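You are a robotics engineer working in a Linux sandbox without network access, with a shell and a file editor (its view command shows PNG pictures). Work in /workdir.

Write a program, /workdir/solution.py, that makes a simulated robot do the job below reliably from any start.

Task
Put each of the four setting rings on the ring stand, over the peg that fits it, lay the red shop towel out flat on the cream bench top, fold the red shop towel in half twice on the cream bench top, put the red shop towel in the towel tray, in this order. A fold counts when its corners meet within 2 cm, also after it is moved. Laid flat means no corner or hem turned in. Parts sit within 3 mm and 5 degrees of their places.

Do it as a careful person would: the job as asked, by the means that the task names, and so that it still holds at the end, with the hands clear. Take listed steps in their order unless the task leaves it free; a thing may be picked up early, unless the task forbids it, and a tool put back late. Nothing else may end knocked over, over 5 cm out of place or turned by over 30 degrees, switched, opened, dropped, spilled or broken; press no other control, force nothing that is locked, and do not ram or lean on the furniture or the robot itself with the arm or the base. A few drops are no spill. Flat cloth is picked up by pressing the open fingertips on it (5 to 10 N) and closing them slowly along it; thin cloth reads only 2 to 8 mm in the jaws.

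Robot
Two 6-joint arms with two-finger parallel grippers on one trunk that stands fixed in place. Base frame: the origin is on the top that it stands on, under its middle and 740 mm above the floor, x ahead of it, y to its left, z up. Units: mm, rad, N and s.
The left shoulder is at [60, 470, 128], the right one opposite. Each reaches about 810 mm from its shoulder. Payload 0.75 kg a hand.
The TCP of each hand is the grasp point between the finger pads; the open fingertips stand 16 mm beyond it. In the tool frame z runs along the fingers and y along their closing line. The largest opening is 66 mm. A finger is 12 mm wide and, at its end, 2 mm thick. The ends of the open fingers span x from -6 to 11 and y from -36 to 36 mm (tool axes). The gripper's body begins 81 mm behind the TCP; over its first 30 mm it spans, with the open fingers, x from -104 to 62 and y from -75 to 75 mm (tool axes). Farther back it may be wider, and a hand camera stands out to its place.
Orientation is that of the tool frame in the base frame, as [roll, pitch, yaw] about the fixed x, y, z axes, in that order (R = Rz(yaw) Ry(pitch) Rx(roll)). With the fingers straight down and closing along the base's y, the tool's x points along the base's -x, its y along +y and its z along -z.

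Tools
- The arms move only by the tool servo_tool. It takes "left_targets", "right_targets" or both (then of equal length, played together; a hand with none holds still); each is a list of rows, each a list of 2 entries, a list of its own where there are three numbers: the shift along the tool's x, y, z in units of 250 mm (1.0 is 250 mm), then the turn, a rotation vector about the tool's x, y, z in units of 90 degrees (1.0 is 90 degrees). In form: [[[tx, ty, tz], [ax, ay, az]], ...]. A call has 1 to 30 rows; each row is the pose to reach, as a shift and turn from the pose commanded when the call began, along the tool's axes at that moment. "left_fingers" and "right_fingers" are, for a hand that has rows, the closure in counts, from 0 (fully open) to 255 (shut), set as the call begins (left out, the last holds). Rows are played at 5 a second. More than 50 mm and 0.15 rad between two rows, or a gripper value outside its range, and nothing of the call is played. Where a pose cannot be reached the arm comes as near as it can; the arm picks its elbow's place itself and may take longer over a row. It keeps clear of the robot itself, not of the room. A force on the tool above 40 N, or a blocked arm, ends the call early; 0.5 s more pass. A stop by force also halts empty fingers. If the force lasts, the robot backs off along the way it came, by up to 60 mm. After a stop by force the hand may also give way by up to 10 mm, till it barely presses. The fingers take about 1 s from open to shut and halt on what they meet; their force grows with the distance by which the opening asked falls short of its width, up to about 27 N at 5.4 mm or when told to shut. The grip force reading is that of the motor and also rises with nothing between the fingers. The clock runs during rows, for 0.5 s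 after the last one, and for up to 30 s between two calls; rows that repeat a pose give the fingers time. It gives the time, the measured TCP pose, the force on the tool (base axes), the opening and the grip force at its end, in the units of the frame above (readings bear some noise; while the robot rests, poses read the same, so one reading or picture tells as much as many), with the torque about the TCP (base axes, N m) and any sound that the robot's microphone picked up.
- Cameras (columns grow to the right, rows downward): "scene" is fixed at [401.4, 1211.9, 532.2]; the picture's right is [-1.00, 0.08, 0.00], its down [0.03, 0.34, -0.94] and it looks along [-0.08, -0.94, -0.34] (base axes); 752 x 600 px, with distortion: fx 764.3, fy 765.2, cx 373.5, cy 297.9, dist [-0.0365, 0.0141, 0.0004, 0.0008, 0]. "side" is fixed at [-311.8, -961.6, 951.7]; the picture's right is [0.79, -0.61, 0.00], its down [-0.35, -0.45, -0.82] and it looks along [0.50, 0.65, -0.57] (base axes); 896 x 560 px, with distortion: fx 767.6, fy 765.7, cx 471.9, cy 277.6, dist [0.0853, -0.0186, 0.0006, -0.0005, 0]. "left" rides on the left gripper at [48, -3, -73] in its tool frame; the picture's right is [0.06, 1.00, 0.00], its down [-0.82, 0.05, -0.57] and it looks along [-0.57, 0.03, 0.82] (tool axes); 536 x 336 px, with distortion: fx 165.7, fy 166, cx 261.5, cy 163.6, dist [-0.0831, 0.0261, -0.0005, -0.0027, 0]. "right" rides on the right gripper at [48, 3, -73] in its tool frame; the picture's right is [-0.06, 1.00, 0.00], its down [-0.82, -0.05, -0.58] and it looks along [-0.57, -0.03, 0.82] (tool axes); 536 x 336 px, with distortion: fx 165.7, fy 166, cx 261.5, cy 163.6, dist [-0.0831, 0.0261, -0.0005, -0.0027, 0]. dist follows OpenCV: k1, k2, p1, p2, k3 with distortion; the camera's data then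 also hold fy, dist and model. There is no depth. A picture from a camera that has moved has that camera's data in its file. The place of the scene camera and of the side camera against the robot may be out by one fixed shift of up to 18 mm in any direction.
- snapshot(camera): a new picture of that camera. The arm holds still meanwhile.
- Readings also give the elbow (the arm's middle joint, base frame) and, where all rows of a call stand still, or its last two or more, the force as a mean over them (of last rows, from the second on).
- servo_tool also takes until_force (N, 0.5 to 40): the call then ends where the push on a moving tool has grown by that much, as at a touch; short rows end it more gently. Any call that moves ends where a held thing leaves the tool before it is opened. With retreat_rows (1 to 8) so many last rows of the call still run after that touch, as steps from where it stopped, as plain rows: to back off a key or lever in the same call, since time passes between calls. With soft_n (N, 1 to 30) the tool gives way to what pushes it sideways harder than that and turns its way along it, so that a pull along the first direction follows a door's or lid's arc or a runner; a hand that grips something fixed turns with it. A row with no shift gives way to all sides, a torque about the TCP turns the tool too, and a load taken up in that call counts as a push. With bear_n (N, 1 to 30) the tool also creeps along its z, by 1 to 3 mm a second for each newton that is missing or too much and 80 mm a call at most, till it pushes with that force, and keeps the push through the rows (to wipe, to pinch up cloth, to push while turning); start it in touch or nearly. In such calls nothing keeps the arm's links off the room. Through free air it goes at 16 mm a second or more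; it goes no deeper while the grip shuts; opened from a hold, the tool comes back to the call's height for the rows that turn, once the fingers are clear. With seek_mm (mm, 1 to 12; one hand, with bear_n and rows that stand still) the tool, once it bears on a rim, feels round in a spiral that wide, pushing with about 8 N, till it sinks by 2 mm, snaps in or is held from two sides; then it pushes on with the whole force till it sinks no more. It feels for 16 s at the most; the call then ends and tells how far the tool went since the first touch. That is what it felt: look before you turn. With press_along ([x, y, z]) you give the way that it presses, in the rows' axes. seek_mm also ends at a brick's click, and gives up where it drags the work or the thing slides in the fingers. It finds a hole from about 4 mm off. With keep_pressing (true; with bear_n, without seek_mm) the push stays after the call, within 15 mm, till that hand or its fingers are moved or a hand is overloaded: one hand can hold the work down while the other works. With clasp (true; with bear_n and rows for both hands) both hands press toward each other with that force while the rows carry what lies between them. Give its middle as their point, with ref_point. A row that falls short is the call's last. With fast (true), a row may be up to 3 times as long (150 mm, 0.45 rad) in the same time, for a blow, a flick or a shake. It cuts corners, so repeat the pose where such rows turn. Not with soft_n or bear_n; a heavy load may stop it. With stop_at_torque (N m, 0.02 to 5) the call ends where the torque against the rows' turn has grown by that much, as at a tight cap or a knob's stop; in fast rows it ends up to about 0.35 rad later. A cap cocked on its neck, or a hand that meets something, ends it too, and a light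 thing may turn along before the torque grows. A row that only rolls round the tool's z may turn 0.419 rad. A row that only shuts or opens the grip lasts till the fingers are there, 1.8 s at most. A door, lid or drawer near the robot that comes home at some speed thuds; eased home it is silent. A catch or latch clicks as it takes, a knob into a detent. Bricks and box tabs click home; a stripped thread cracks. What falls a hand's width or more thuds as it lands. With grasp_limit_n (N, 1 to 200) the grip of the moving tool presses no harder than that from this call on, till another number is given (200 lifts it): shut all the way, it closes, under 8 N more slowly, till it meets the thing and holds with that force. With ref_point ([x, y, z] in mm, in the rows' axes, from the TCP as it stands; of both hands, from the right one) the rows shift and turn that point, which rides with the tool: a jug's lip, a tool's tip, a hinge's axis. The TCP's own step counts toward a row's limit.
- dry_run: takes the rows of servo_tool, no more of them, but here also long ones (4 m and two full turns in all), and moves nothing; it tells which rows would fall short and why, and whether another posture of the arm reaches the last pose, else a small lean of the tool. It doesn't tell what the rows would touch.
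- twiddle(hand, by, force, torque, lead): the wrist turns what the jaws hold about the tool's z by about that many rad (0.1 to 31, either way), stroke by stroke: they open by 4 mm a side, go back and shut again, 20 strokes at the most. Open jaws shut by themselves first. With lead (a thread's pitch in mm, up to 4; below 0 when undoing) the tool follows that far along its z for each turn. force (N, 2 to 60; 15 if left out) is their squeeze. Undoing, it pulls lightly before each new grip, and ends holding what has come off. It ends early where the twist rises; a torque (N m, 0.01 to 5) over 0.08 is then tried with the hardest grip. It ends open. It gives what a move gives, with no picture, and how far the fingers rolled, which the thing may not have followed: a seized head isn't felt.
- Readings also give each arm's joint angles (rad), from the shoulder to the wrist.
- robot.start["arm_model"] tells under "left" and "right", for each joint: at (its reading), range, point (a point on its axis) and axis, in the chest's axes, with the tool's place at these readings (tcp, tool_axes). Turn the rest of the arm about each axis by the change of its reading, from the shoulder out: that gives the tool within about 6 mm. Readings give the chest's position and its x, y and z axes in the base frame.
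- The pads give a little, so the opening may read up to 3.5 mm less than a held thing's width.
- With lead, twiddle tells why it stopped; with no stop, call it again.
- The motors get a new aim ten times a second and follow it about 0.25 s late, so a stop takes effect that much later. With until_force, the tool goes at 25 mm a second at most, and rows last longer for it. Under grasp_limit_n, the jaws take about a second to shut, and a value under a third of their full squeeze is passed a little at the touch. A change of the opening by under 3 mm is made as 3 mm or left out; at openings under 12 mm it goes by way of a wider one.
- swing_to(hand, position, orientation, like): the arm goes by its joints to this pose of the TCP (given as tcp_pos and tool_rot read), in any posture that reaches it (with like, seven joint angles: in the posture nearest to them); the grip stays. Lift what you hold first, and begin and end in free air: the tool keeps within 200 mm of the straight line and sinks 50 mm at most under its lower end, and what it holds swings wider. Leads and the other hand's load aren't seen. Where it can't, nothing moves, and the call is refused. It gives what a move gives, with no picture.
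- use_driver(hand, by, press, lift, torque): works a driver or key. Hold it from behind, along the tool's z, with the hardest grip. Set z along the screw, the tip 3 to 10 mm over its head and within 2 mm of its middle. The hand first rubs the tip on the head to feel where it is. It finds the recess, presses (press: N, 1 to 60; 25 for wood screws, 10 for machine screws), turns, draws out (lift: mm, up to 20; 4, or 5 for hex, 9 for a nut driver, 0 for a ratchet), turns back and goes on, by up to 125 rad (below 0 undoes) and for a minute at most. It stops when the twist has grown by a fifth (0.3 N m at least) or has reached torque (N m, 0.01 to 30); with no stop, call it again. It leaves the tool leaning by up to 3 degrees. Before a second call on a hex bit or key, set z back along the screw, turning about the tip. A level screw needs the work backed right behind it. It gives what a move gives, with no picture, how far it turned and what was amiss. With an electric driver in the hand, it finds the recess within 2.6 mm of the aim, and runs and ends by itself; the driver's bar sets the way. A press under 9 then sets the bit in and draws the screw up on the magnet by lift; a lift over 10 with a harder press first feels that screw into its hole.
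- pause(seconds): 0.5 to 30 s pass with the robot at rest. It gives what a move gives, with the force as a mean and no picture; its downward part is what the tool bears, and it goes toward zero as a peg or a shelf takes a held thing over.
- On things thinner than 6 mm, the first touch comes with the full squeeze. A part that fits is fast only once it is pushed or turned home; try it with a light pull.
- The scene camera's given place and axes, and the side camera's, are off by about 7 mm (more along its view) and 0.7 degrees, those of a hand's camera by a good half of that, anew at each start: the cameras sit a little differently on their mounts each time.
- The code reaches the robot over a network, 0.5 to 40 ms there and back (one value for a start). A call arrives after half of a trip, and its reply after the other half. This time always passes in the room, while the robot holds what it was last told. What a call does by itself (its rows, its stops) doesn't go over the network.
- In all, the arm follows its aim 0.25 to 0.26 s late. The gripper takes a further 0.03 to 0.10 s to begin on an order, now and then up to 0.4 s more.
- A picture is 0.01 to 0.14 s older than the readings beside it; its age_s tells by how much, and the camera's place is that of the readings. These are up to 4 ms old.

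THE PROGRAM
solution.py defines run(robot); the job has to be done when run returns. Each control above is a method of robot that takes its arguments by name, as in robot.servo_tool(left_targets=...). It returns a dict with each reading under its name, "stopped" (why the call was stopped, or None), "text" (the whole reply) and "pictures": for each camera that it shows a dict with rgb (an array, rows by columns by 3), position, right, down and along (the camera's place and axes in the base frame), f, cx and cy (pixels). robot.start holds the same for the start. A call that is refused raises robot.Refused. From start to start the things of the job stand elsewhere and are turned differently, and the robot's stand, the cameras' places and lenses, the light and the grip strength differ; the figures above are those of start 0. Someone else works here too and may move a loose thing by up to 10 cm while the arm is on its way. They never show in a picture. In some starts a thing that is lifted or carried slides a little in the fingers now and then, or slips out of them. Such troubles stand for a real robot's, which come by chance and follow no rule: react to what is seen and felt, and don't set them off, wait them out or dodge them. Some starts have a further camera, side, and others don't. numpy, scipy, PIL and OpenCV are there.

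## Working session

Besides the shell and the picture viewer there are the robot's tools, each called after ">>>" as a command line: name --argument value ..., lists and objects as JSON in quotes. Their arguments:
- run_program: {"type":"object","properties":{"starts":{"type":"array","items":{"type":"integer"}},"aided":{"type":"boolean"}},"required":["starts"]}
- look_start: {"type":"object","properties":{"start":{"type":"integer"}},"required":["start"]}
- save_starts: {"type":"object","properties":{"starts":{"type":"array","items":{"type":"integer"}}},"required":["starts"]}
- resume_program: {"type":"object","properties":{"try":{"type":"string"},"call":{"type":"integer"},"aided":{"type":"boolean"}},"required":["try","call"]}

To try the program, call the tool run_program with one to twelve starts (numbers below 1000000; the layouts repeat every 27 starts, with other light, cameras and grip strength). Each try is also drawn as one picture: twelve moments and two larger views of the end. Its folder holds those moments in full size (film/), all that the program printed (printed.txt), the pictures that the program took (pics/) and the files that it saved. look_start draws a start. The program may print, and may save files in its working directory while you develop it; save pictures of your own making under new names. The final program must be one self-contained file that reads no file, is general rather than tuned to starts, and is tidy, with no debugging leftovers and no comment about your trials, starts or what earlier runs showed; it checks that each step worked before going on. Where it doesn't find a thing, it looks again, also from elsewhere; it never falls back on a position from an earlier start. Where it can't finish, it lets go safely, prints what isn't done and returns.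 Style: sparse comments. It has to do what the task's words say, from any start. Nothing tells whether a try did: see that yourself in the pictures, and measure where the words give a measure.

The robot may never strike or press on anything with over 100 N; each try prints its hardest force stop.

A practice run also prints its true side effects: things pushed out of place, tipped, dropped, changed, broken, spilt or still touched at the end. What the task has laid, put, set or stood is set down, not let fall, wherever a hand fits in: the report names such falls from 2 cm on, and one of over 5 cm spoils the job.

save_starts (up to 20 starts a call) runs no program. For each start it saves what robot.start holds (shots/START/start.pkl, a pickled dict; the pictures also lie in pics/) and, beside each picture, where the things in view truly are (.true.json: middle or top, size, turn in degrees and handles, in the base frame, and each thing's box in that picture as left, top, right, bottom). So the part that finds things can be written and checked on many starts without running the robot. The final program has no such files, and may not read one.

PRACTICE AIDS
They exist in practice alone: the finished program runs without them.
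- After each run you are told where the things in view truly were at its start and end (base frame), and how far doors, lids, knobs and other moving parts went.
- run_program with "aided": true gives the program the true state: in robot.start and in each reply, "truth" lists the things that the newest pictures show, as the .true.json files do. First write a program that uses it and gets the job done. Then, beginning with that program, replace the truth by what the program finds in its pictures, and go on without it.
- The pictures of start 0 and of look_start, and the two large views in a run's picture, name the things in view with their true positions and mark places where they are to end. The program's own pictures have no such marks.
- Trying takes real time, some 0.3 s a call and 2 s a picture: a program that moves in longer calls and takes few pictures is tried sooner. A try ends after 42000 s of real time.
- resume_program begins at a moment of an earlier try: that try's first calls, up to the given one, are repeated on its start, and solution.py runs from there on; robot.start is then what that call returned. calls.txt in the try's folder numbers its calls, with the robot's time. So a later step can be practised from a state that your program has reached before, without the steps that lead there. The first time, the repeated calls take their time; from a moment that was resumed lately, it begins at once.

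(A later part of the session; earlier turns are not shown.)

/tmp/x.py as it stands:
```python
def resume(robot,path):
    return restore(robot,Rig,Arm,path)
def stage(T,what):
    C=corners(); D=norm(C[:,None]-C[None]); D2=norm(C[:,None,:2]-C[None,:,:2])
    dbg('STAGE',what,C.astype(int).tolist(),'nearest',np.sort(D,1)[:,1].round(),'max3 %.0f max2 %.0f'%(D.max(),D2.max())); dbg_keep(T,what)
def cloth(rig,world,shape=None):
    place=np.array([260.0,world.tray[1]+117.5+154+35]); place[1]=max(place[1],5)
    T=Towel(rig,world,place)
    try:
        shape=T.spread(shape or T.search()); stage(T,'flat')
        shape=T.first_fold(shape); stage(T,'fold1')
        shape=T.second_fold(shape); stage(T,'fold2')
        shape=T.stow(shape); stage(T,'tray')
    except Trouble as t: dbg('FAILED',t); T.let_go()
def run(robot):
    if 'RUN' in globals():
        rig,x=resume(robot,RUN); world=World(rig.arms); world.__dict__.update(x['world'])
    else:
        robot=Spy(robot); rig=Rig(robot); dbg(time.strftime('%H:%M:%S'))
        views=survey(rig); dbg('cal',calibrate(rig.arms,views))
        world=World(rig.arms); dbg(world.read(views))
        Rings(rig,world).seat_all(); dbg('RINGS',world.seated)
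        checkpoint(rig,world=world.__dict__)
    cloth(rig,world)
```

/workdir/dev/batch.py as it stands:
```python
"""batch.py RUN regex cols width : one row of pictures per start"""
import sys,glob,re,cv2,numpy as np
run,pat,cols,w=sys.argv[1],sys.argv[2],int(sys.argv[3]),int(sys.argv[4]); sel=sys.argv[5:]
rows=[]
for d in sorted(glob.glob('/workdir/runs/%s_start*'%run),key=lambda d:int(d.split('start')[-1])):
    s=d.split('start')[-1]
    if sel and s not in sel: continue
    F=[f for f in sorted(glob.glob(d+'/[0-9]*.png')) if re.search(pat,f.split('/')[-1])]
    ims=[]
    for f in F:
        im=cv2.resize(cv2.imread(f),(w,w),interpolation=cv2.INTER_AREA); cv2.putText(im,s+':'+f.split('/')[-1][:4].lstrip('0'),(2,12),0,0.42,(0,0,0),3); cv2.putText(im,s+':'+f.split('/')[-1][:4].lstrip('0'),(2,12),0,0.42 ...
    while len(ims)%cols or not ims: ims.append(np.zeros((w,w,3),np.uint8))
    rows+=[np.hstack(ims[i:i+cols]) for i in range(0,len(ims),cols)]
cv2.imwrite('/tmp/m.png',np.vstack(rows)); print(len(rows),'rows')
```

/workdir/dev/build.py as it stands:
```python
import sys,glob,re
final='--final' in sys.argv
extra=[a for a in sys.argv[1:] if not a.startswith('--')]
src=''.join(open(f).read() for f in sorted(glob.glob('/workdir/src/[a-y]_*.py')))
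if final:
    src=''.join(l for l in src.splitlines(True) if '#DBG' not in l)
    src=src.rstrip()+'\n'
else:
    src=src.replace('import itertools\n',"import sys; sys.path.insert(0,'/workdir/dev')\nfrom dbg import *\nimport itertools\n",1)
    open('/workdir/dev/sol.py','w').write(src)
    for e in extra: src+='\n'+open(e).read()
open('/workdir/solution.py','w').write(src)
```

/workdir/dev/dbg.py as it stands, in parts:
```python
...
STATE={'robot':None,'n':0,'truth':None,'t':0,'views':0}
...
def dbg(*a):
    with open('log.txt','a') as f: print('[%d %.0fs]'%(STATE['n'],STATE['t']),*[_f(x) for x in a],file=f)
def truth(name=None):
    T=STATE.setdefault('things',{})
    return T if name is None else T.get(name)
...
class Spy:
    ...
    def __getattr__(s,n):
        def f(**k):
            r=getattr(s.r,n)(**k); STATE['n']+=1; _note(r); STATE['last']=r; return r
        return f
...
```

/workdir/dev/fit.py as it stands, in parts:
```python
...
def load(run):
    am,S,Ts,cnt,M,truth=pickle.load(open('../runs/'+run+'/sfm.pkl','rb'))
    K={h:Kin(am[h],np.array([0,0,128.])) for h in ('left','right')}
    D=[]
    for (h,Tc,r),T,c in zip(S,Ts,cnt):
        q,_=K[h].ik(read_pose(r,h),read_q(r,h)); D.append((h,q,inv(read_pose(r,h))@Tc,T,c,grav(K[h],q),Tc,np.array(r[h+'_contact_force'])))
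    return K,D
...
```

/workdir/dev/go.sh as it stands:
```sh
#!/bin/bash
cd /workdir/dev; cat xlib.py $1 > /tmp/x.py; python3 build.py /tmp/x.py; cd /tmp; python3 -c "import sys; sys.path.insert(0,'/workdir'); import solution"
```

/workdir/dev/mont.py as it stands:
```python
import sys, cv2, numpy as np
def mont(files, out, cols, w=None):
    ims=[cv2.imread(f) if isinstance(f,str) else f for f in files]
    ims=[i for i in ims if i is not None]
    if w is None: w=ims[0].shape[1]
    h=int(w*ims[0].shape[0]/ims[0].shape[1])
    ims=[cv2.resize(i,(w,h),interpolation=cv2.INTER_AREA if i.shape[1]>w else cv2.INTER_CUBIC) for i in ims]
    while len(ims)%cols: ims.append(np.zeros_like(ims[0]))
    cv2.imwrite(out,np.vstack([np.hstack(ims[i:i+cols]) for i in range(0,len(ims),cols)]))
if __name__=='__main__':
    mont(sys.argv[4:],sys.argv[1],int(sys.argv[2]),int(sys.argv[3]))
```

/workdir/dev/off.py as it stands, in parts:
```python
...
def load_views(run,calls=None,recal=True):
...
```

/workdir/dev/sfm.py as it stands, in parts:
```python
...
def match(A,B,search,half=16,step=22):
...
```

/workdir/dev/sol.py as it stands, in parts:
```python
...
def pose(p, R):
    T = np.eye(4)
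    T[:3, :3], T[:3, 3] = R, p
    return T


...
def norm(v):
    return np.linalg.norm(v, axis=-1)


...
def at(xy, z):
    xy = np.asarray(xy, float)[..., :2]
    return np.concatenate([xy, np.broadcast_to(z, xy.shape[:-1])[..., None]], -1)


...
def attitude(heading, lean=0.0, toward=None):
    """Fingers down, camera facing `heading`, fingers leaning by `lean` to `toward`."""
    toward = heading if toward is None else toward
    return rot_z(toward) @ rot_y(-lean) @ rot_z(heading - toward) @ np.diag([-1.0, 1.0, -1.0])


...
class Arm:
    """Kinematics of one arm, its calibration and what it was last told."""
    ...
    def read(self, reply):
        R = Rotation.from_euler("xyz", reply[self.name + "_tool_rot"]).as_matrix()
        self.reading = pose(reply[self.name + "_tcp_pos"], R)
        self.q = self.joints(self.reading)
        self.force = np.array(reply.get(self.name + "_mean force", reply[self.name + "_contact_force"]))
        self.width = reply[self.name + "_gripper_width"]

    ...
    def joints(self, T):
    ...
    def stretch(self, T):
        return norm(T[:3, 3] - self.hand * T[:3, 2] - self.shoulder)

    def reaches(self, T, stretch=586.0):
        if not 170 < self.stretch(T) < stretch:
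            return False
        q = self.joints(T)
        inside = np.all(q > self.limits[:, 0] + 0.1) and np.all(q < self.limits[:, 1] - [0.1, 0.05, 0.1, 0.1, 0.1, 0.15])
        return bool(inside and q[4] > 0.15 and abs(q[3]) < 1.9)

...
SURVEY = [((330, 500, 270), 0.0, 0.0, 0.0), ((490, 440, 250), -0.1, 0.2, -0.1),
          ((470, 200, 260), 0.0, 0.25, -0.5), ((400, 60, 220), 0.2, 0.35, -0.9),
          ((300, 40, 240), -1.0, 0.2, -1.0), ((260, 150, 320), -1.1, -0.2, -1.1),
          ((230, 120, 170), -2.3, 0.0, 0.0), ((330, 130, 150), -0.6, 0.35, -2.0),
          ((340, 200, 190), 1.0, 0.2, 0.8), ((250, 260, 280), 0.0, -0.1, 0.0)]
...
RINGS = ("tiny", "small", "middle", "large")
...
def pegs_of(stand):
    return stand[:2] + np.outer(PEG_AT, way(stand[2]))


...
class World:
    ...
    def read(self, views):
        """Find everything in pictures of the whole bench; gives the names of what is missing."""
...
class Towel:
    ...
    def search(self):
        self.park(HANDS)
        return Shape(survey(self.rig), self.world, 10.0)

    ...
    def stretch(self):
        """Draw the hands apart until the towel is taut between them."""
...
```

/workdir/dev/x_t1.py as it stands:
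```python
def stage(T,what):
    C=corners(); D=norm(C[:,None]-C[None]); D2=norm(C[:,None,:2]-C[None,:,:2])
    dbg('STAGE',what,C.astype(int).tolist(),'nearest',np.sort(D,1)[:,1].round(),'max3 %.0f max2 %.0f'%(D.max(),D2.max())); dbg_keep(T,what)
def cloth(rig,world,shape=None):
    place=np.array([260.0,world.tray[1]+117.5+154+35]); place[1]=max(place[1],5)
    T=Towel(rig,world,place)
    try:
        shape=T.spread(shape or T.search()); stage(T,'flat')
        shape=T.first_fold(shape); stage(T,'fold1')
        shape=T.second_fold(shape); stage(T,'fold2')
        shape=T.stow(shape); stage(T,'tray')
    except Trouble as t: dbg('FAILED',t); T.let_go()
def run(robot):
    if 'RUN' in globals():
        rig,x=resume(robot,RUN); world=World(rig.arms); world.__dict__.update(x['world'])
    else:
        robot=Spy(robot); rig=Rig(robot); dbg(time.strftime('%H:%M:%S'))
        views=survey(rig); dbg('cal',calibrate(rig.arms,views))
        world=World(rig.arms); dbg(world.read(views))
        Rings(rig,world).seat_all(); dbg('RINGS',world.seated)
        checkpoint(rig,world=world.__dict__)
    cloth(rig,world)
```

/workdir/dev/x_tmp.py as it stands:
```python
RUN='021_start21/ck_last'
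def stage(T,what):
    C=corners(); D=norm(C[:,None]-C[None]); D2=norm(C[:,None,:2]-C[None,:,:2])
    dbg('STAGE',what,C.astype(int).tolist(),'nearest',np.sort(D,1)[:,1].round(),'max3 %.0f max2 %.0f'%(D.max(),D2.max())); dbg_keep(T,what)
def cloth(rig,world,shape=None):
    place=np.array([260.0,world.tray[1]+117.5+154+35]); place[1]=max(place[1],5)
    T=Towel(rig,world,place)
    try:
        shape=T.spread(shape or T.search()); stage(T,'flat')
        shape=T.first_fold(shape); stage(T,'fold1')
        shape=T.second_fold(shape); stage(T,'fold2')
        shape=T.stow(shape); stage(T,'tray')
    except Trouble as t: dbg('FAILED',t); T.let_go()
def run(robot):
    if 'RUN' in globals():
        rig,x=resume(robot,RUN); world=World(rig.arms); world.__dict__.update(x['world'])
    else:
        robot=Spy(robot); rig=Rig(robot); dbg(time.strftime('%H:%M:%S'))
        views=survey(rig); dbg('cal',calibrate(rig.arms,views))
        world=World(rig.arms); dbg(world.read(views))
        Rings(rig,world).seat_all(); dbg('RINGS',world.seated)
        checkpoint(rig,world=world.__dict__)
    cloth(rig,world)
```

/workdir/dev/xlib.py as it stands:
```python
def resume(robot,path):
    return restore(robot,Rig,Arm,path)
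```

View /tmp/m.png

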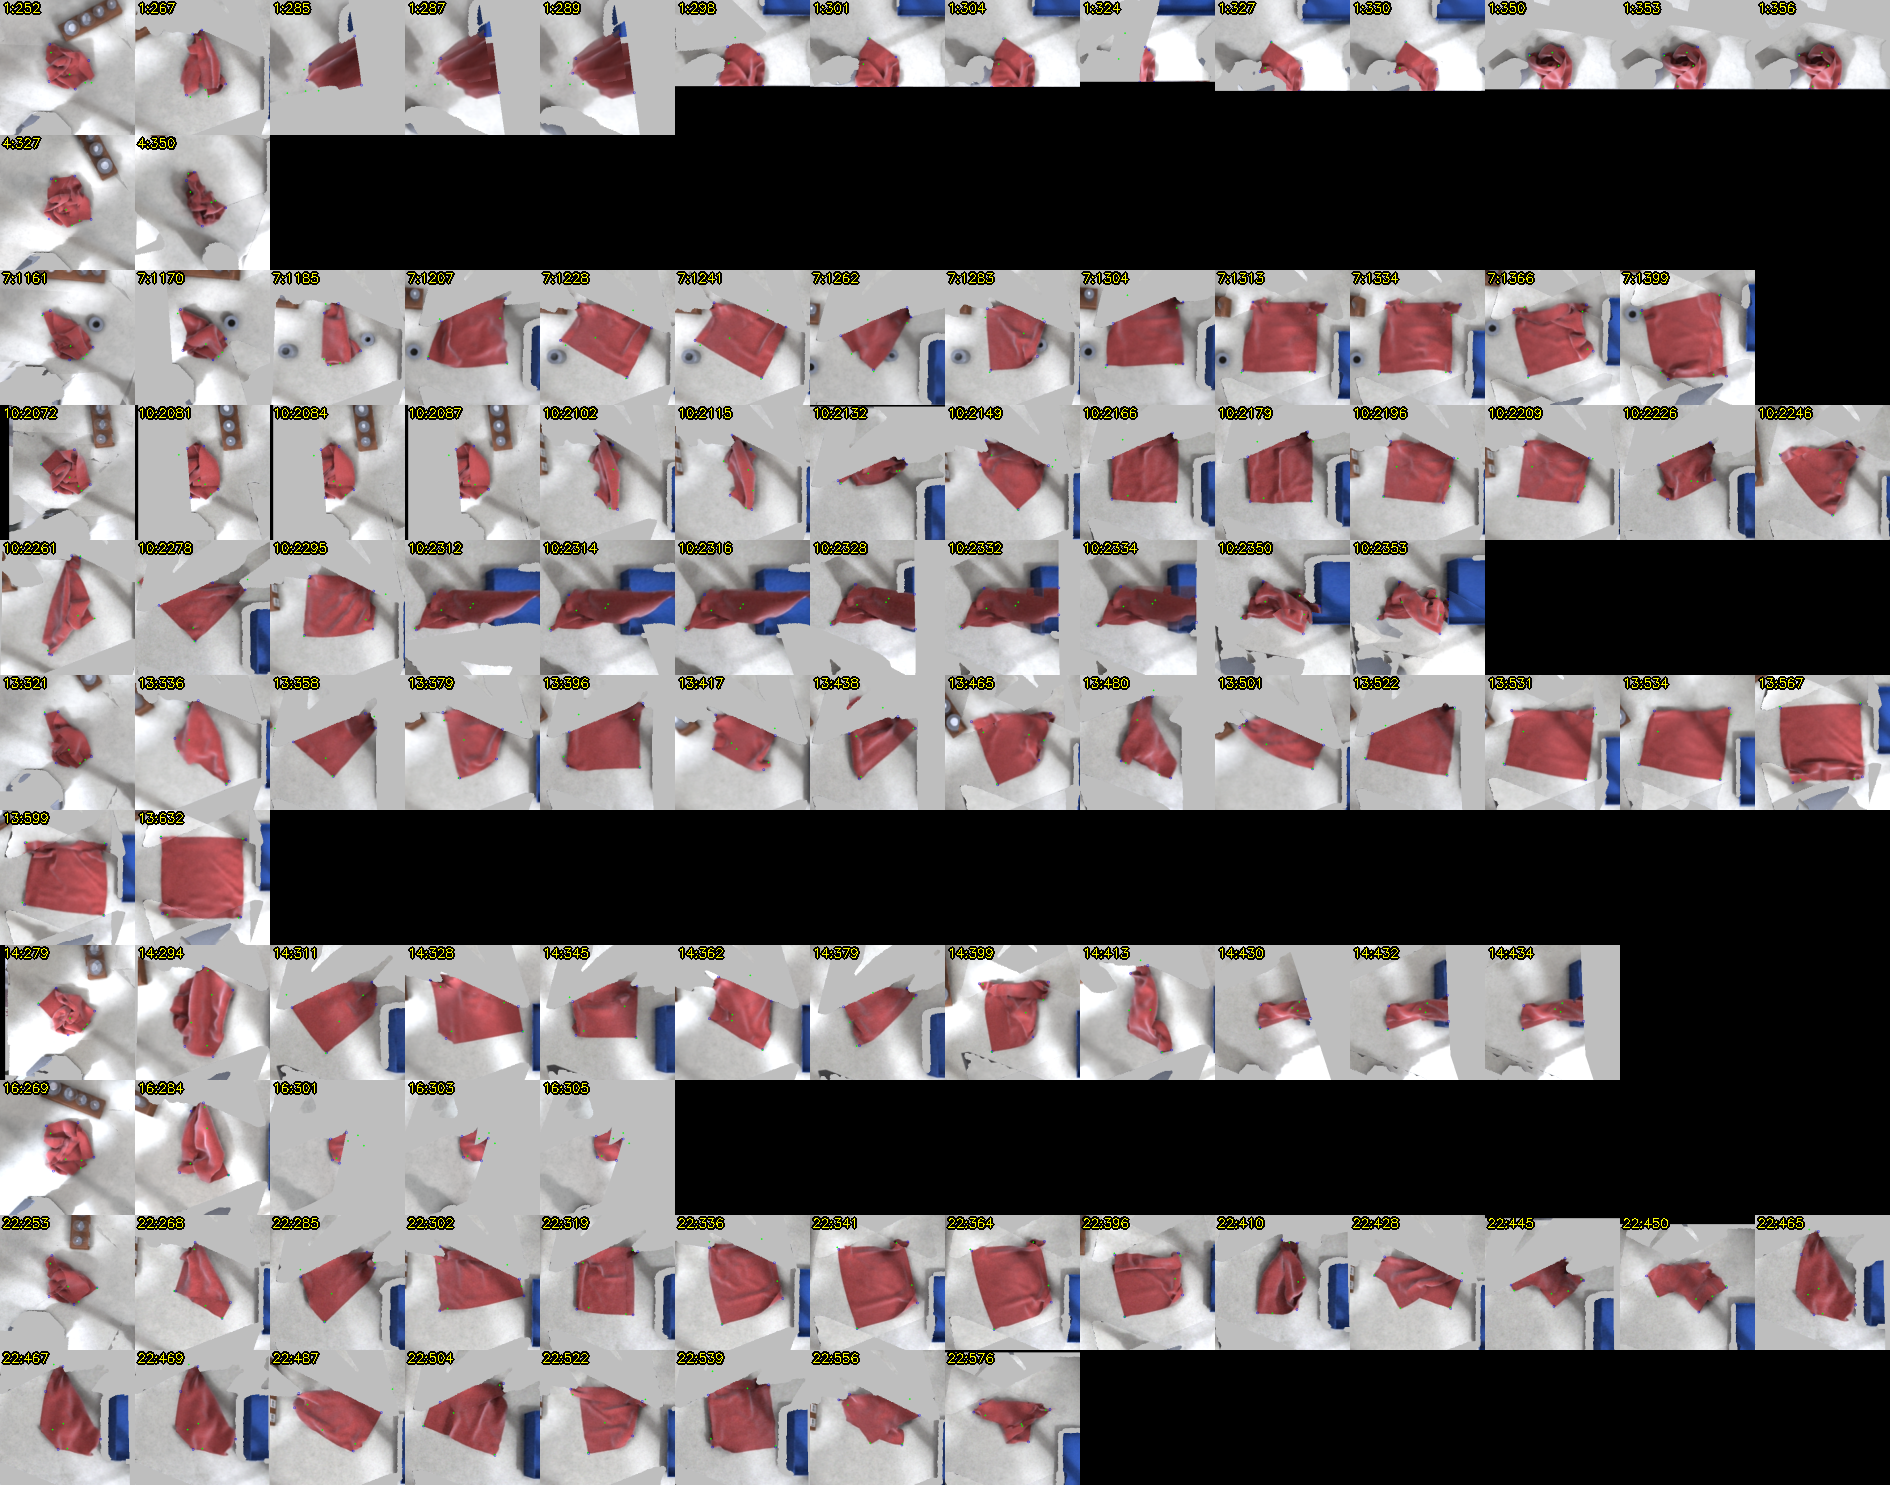

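```bash
cd /workdir && python3 - <<'E'
p='dev/dbg.py'; s=open(p).read()
s=s.replace("STATE['last']=r; return r","STATE['last']=r; _text(n,r); return r")
s+='''
def _text(n,r):
    import re
    L=[l for l in r.get('text','').splitlines() if l.strip() and not re.match(r'(time|left_\\w+|right_\\w+|chest \\w+|left_joint angles|right_joint angles|left_mean force|right_mean force|truth)\\b',l)]
    if L and n!='snapshot':
        with open('text.txt','a') as f: print('[%d]'%STATE['n'],n,' | '.join(L)[:500],file=f)
'''
open(p,'w').write(s)
p='dev/x_t1.py'; s=open(p).read()
s=s.replace("def run(robot):\n","def run(robot):\n    import traceback\n    try: run0(robot)\n    except Exception: dbg('CRASH',traceback.format_exc()); print('crash')\ndef run0(robot):\n")
open(p,'w').write(s)
E
sed -i "/print('trouble', trouble)/d" src/d_rings.py
grep checkpoint runs/036_start4/log.txt | head -1; grep checkpoint runs/036_start16/log.txt | head -1; for s in 1 13 22 14 18; do grep -h 'checkpoint' runs/036_start$s/log.txt | sed -n '1p;$p' | tr '\n' ' '; head -1 runs/036_start$s/log.txt; done
python3 - <<'E'
import sys,pickle; sys.path.insert(0,'/workdir/dev')
from sol import *
d=pickle.load(open('/workdir/runs/021_start21/ck_last.pkl','rb'))
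a=Arm.__new__(Arm); a.__dict__.update(d['arms']['left']); print(a.limits.T,a.hand,a.fore,a.upper)
for rise in (0,45,-40):
    print(rise,[(int(a.stretch(T)),round(a.joints(T)[4],2),a.reaches(T)) for T in [pose([x,y,z+rise],attitude(h,l,t)) for (x,y,z),h,l,t in SURVEY]])
E
```

```text
[263 403s] checkpoint 263 22:15:18
[205 316s] checkpoint 205 22:14:19
[188 275s] checkpoint 188 22:13:35 [347 540s] checkpoint 347 22:22:17 [0 0s] 22:08:42
[257 392s] checkpoint 257 22:15:25 [626 1106s] checkpoint 626 22:49:01 [0 0s] 22:08:59
[189 285s] checkpoint 189 22:13:43 [573 1097s] checkpoint 573 22:53:34 [0 0s] 22:08:44
[215 324s] checkpoint 215 22:14:21 [455 814s] checkpoint 455 22:35:22 [0 0s] 22:08:45
[719 1006s] checkpoint 719 22:23:08 [1018 1631s] checkpoint 1018 22:54:15 [0 0s] 22:08:45
[[-3.05 -1.82  0.03 -3.05 -1.83 -3.05]
 [ 3.05  1.22  3.11  3.05  2.2   3.05]] 199.71725013127934 300.0046832967779 [ 59.55  -0.   300.08]
0 [(436, np.float64(1.69), True), (504, np.float64(1.46), True), (548, np.float64(1.51), True), (541, np.float64(1.29), True), (547, np.float64(1.52), True), (569, np.float64(2.17), False), (457, np.float64(1.4), True), (458, np.float64(1.23), True), (467, np.float64(1.48), True), (459, np.float64(1.79), True)]
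45 [(472, np.float64(1.85), True), (533, np.float64(1.62), True), (576, np.float64(1.7), True), (566, np.float64(1.46), True), (573, np.float64(1.7), True), (600, np.float64(2.44), False), (483, np.float64(1.55), True), (480, np.float64(1.36), True), (494, np.float64(1.63), True), (494, np.float64(1.95), True)]
-40 [(406, np.float64(1.56), True), (479, np.float64(1.32), True), (525, np.float64(1.37), True), (522, np.float64(1.16), True), (525, np.float64(1.38), True), (542, np.float64(2.0), True), (438, np.float64(1.28), True), (441, np.float64(1.12), True), (447, np.float64(1.35), True), (429, np.float64(1.66), True)]
```

```bash
cd /workdir && (echo "RUN='036_start4/ck_263'"; cat dev/x_t1.py; cat <<'E'
def dbg_snap(w): raise RuntimeError('stop')
E
) > dev/x_tmp.py; dev/go.sh x_tmp.py
```

```text
(no output)
```

>>> resume_program --try "036_start4" --call 263 --aided true

```text
start 4: the program ran to its end; ended at 501 s after 74 calls; force stops 0; side effects: shop towel is still touched; picture: runs/037_start4/film.png
truly, at the start (base frame, mm): ring stand middle [560.0, 264.0, 21.0], turned -152.0 degrees; tiny setting ring middle [477.0, -7.0, 8.0], turned 144.0 degrees; small setting ring middle [543.0, -361.0, 8.0], turned -165.0 degrees; middle setting ring middle [651.0, -282.0, 8.0], turned 96.0 degrees; large setting ring middle [498.0, -98.0, 8.0], turned 33.0 degrees; red shop towel middle [349.0, 376.0, 18.0], its own corners [[330.0, 380.0, 1.0], [271.0, 357.0, 18.0], [290.0, 329.0, 11.0], [439.0, 419.0, 1.0]], 27% lying open; cream bench top top [335.0, 30.0, 0.0], turned -90.0 degrees; towel tray top [320.0, -320.0, 4.0], turned -90.0 degrees; towel tray middle [320.0, -320.0, 15.0], turned -90.0 degrees
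truly, at the end (base frame, mm): ring stand middle [563.0, 264.0, 21.0], turned -153.0 degrees; tiny setting ring middle [644.0, 306.0, 28.0], turned -146.0 degrees; small setting ring middle [598.0, 283.0, 28.0], turned -172.0 degrees; middle setting ring middle [547.0, 256.0, 28.0], turned -180.0 degrees; large setting ring middle [488.0, 226.0, 28.0], turned 110.0 degrees; red shop towel middle [82.0, 40.0, 277.0], its own corners [[78.0, 87.0, 86.0], [44.0, -5.0, 219.0], [73.0, 15.0, 429.0], [125.0, 51.0, 191.0]], 11% lying open; cream bench top top [335.0, 30.0, 0.0], turned -90.0 degrees; towel tray top [320.0, -320.0, 4.0], turned -90.0 degrees; towel tray middle [320.0, -320.0, 15.0], turned -90.0 degrees
crash
```

```bash
cd /workdir/runs/037_start4; tail -8 text.txt | cut -c1-600; grep -v creep log.txt | head -8 | cut -c1-200
```

```text
[329] servo_tool left joints allow a turn about the tool's z of: [2.094, -3.84]
[330] servo_tool left joints allow a turn about the tool's z of: [2.094, -3.84]
[331] servo_tool left joints allow a turn about the tool's z of: [2.094, -3.84]
[332] servo_tool left joints allow a turn about the tool's z of: [2.094, -3.84]
[333] servo_tool left joints allow a turn about the tool's z of: [2.094, -3.84]
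[334] servo_tool left joints allow a turn about the tool's z of: [2.094, -3.84]
[335] servo_tool left joints allow a turn about the tool's z of: [2.094, -3.84]
[337] servo_tool left joints allow a turn about the tool's z of: [4.538, -1.571]
[327 477s] shape area 0.27 len [88, 150, 160, 173] bow [4, 19, 32, 18] corners [[448, 435], [298, 446], [294, 285], [457, 346]] | true [[330, 380, 1], [271, 357, 18], [290, 329, 11], [439, 419, 1]] 0.
[327 477s] spread 0 area 0.27 misfit 219.24
[334 491s]   pressed left at [341. 303.] err [ 0.7 -0.4  1.1] closing 0.7 lean 0.00 F 10.65 w 43.80
[335 494s]   shut left at [341. 303.] err [ 1.2 -0.7  0.9] closing 1.1 lean 0.00 F 10.84 w 4.00
[336 494s]   hoist [0.3]
[337 501s] CRASH Traceback (most recent call last):
  File "solution.py", line 1750, in run
    try: run0(robot)
```

```bash
cd /workdir && cat > dev/trace.py <<'E'
import sys,re,glob,numpy as np
run=sys.argv[1]
for s in sys.argv[2:]:
    print('==',s); C=None; out=''
    for l in open('/workdir/runs/%s_start%s/log.txt'%(run,s)):
        n=re.match(r'\[(\d+)',l); n=n.group(1) if n else ''
        if 'shape area' in l:
            m=re.search(r'true (\[\[.*\]\]) (\S+)',l); C=np.array(eval(m.group(1))); last=(n,m.group(2))
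            out+=' <%s %s>'%last
        elif ' shut ' in l:
            m=re.search(r'shut (\w)\w+ at \[\s*(\S+)\s+(\S+?)\s*\].* w (\S+)',l); p=np.array([float(m.group(2)),float(m.group(3))])
            d=np.linalg.norm(C[:,:2]-p,axis=1); o=np.argsort(d)
            out+=' %s:%s w%.1f'%(m.group(1).upper(),','.join('c%d@%d'%(k,d[k]) for k in o if d[k]<85) or '-',float(m.group(4)))
        elif 'stretch' in l:
            m=re.search(r'stretch \w+ (\S+) (\S+)',l); out+=' s%d>%d'%(float(m.group(1)),float(m.group(2)))
        elif 'TROUBLE' in l and C is not None: out+=' !'+l.split('TROUBLE')[1].strip()[:40]
        elif '] spread' in l: print(out); out='  #'
        elif 'STAGE' in l or 'FAILED' in l or 'CRASH' in l: print(out); out=''; print(l.strip()[:170])
    print(out)
E
python3 dev/trace.py 036 13 14 22 7 10
```

```text
== 13
 <321 0.24>
  # L:c3@49 w2.7 <336 0.38> R:c1@43 w2.9 s289>307 <358 0.54> L:c2@27,c0@47 w2.7 s232>243 <379 0.49> R:c3@58 w4.4 s226>240 <396 0.66> L:- w2.5 s250>268 <417 0.43> R:c2@69,c0@78 w1.9 s194>211 <438 0.47> L:c3@41 w3.8 s213>230 <465 0.54>
  # R:c0@48,c1@63 w2.3 <480 0.36> L:c2@18 w2.5 s285>305 <501 0.49> R:c1@51 w3.4 s234>245 <522 0.74> <531 0.75> <534 0.75>
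  # L:c3@54 w4.8 R:c0@47 w2.1 s194>196 <567 0.85>
  # L:c2@54 w2.3 R:c1@51 w2.7 s194>196 <599 0.79>
  # L:c3@56 w3.0 R:c0@47 w3.2 s194>196 <632 0.95>
[632 1112s] FAILED the towel doesn't lie flat

== 14
 <279 0.25>
  # L:c3@50 w4.4 <294 0.52> R:c1@32 w4.1 s290>308 <311 0.63> L:c0@54,c2@78 w6.5 s243>245 <328 0.73> R:c3@63 w4.4 s215>229 <345 0.54> L:c1@53 w2.4 s214>226 <362 0.48> R:c0@53 w2.7 s241>261 <379 0.44> L:c3@59 w3.7 s218>227 <399 0.49>
  # L:c2@53 w2.4 <413 0.34> R:c0@48 w2.4 s282>302 <430 0.15> <432 0.15> <434 0.15> L:c2@49 w0.0 !can't see the towel
[458 815s] FAILED can't see the towel

== 22
 <253 0.22>
  # L:c3@36 w4.4 <268 0.35> R:c1@46,c0@70 w4.8 s250>267 <285 0.52> L:c0@49,c2@64 w2.7 s225>227 <302 0.63> R:c3@27 w4.2 s179>193 <319 0.54> L:c2@43 w7.2 s194>197 <336 0.70> <341 0.73>
  # L:c1@47 w5.6 R:c0@83 w3.5 !stopped (left hand): the held thing left <364 0.75>
  # L:c2@54 w4.9 R:c3@8 w2.9 s180>196 <396 0.53>
  # R:c3@47,c0@78 w5.9 <410 0.35> L:c1@17 w7.2 s263>281 <428 0.47> R:- w5.9 s201>215 <445 0.31> !the towel is out of reach <450 0.32>
  # R:c3@14,c2@51,c0@73 w7.4 <465 0.43> <467 0.43> <469 0.43> L:c0@38 w10.1 s297>312 <487 0.56> R:c3@52 w5.5 s223>233 <504 0.63> L:c2@51 w2.6 s223>241 <522 0.52> R:c1@44 w4.7 s192>196 <539 0.66> L:c3@56 w2.2 s244>263 <556 0.43> R:c2@51,c0@76 w4.7 s207>222 <576 0.28>
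[576 1100s] FAILED the towel doesn't lie flat

== 7
 <1161 0.22>
  # !stopped in row 3 (left hand): the force  <1170 0.22>
  # L:c3@48 w6.3 <1185 0.23> R:c1@20,c0@53,c2@73 w6.9 s212>231 <1207 0.65> L:- w3.0 s252>269 <1228 0.64> R:c3@54 w0.0 <1241 0.65> R:c3@57 w5.3 s258>276 <1262 0.43> L:c2@52,c0@61 w2.1 s208>226 <1283 0.52> R:c1@55 w2.6 s183>192 <1304 0.70> <1313 0.72>
  # L:c3@55 w2.3 R:c0@32 w0.0 !the fingers didn't catch the towel <1334 0.70>
  # L:c2@6 w2.3 R:c1@36 w5.7 s179>198 <1366 0.60>
  # L:c3@52 w4.5 R:c0@35 w2.1 s150>152 <1399 0.81>
[1399 2014s] FAILED the towel doesn't lie flat

== 10
 <2072 0.22>
  # !stopped in row 6 (left hand): the force  <2081 0.25> <2084 0.25> <2087 0.25>
  # L:- w4.3 <2102 0.24> R:c1@32,c0@43 w0.0 <2115 0.24> R:c1@24,c0@48 w6.9 s192>203 <2132 0.27> L:c3@22 w1.7 s186>204 <2149 0.48> R:c2@51 w2.3 s193>209 <2166 0.65> L:c0@84 w0.0 <2179 0.63> L:- w2.3 s227>246 <2196 0.57> R:- w0.0 <2209 0.56> R:- w6.9 s223>239 <2226 0.40> L:c0@51,c3@66 w2.3 s183>201 <2246 0.50>
  # L:c2@55 w6.3 <2261 0.38> R:c0@43 w5.0 s318>337 <2278 0.52> L:c1@18,c3@50 w6.3 s242>249 <2295 0.59> R:- w3.0 s214>233 <2312 0.21> <2314 0.21> <2316 0.21> L:c0@53,c3@70 w0.0 <2328 0.21> <2332 0.21> <2334 0.21> L:c0@55,c3@69 w3.6 !no room to lift the towel <2350 0.29> <2353 0.29>
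  #
```

```bash
cd /workdir && python3 dev/batch.py 036 'shape' 8 240 13
```

```text
2 rows
```

View /tmp/m.png

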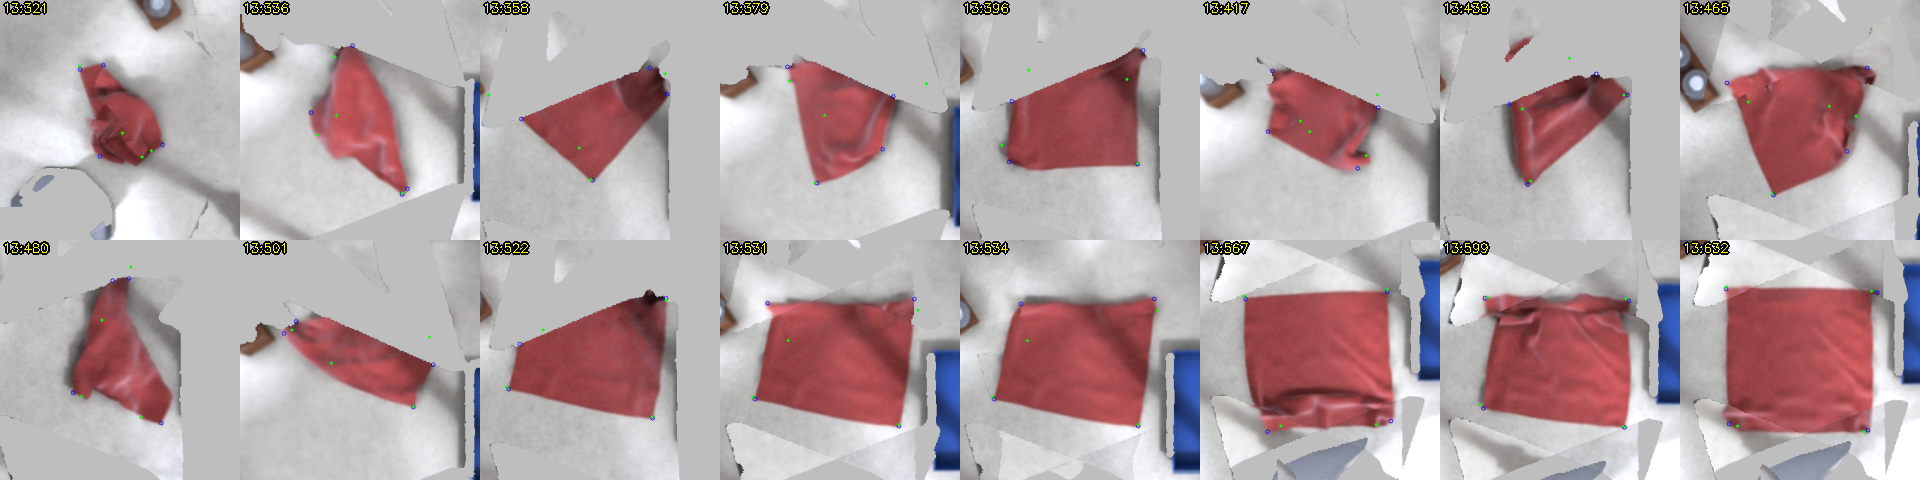

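```bash
cd /workdir/runs && sed -n '/^\[173 /,/^\[182 /p' 036_start7/log.txt | cut -c1-130 | head -10; echo; sed -n '/^\[13[2-9] /p' 036_start3/log.txt | cut -c1-130; echo; sed -n '/^\[1\(6[4-9]\|7[0-9]\|8[01]\) /p' 036_start10/log.txt | cut -c1-130; echo; grep -B12 'small ring sits' 036_start7/log.txt | cut -c1-130; grep -h 'pressed [123]' 036_start*/log.txt | awk '{print $4}' | sort | uniq -c; grep -h 'pushed home' 036_start*/log.txt
cd ../dev; python3 - <<'E'
from off import *
for run,lo,hi,names in (('036_start10',160,190,['middle']),('036_start7',170,190,['large']),('036_start3',128,150,['large']),('036_start7',105,135,['small'])):
    for v in load_views(run):
        if lo<v.call<hi:
            S=v.truth['ring stand']; P=pegs_of(np.r_[S['centre'][:2],np.radians(S['yaw'])])
            for n in names:
                t=v.truth[n+' setting ring']; print(run,v.call,v.arm.name,n,(np.array(t['centre'])-at(P[RINGS.index(n)],28)).round(1),t['tilt'])
E
```

```text
[173 269s]   hold 2.74 [-0.39  0.    2.34] [-0.12  0.01 -0.08] w 52.60
[173 269s]   stand [ 0.69 -0.34  0.  ] 63 0.95
[175 272s]     creep [ 4.52  0.12 -3.65] 0.29 F [ 5.3 -1.8 -1.3]
[176 273s]     creep [ 0.55 -1.35 -2.45] 0.75 F [ 6.1 -0.6 -1.2]
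[177 274s]     creep [-2.05  0.04 -2.34] 0.27 F [ 7.1 -0.7 -2.6]
[178 275s]     creep [ 9.73 -1.9   2.89] 0.88 F [-7.1  0.2  7. ]
[179 279s]   pressed 1.50 [10.91 -2.12 22.77] [-2.6 -0.7  6.1]
[180 283s]   pressed 2.50 [11.5  -1.98 22.02] [ 1.1 -1.2 12.9]
[181 288s]   pressed 3.00 [11.71 -1.47 21.84] [ 0.6 -0.9 14.6]
[183 290s] TROUBLE the large ring doesn't go on its peg

[133 198s]   hold 3.14 [-1.2  -0.    3.02] [0.15 0.32 0.09] w 52.70
[133 198s]   stand [ 0.7  -0.06 -0.01] 25 0.83
[135 200s]     creep [-1.3  -0.14 -7.06] 0.72 F [ 9.5 -2.7 -1.5]
[136 201s]     creep [-0.09  0.95 -1.69] 0.38 F [ 9.1 -2.7 -2.5]
[137 202s]     creep [-0.44  1.12 -5.06] 0.44 F [-3.5  0.4  0.7]
[138 203s]     creep [-0.33  0.03  0.75] 0.38 F [ 0.9 -0.4 -4. ]
[139 207s]   pressed 1.50 [ 3.58 -0.98 17.57] [ 0.5 -0.2  7.6]

[164 247s]   width 44.90 D 46.00 [ 0.42 -0.37  1.45]
[166 252s]   hold 2.55 [-0.42  0.    1.04] [-0.1   0.82 -0.07] w 44.90
[166 252s]   stand [ 0.82 -0.6   0.  ] 49 0.94
[168 255s]     creep [-0.68 -0.65  2.08] 0.29 F [ 7.3 -1.7 -0.5]
[169 256s]     creep [-1.13 -0.41 -2.02] 0.29 F [ 1.6 -0.8  0.3]
[170 257s]     creep [-0.91  0.18 -1.49] 0.38 F [-2.6  0.9 -0.3]
[171 258s]     creep [ 0.7  -0.16  1.37] 0.26 F [-0.2  1.   2.8]
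[172 262s]   pressed 1.50 [ 0.61 -0.32 15.54] [-3.   2.  12.4]
[173 266s]   pressed 2.50 [ 1.01 -0.82 14.65] [-1.1  1.1 13.3]
[174 270s]   pressed 3.00 [ 0.42 -0.91 11.25] [-2.6  0.5  5.1]
[179 278s]     creep [-1.42  0.57 -3.6 ] 0.33 F [-2.6  1.3 -0.5]
[180 279s]     creep [-0.3  0.1 -0.2] 0.45 F [-2.7  1.7  1.6]
[181 280s]   pushed home 10.39

[111 166s]   hold 2.64 [ 1.16 -0.    3.24] [0.01 0.29 0.01] w 36.40
[111 166s]   stand [ 0.13 -0.1  -0.  ] 64 0.98
[113 168s]     creep [0.24 0.46 0.03] 0.04 F [ 5.6 -1.6 -0.7]
[114 170s]     creep [-1.29  0.64 -5.55] 0.33 F [-1.5  1.1 -0.1]
[115 170s]     creep [-1.39  0.62 -1.18] 0.54 F [-3.5  1.9 -0.7]
[116 171s]     creep [ 0.3  -0.13  0.55] 0.18 F [-3.1  2.3  2.1]
[117 176s]   pressed 1.50 [ 0.89 -0.65 18.88] [-4.1  2.  16.3]
[118 180s]   pressed 2.50 [ 0.92 -0.37 13.37] [-5.4  3.5 11.2]
[119 184s]   pressed 3.00 [ 1.12 -0.49 12.59] [-5.3  3.3 11.3]
[124 191s]     creep [-0.04  0.14 -0.82] 0.35 F [ 0.9 -0.5  2.4]
[125 193s]     creep [ 0.49 -0.65  0.22] 0.32 F [ 1.6 -0.7  2.6]
[126 194s]   pushed home 7.48
[127 195s] TROUBLE the small ring sits high on its peg
     40 1.50
      7 2.50
      5 3.00
[181 280s]   pushed home 10.39
[119 177s]   pushed home 21.62
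[126 194s]   pushed home 7.48
036_start10 166 left middle [35.1 -2.2 57. ] 0
036_start10 187 right middle [0.1 0.8 0. ] 0
036_start10 189 right middle [0.1 0.8 0. ] 0
036_start7 173 left large [ 25.6 -31.9  54. ] 1
036_start3 133 left large [14.6 -3.3 52. ] 1
036_start7 111 left small [ 17.8 -28.1  59. ] 1
036_start7 132 right small [-0.9 -0.1  0. ] 0
036_start7 134 right small [-0.9 -0.1  0. ] 0
```

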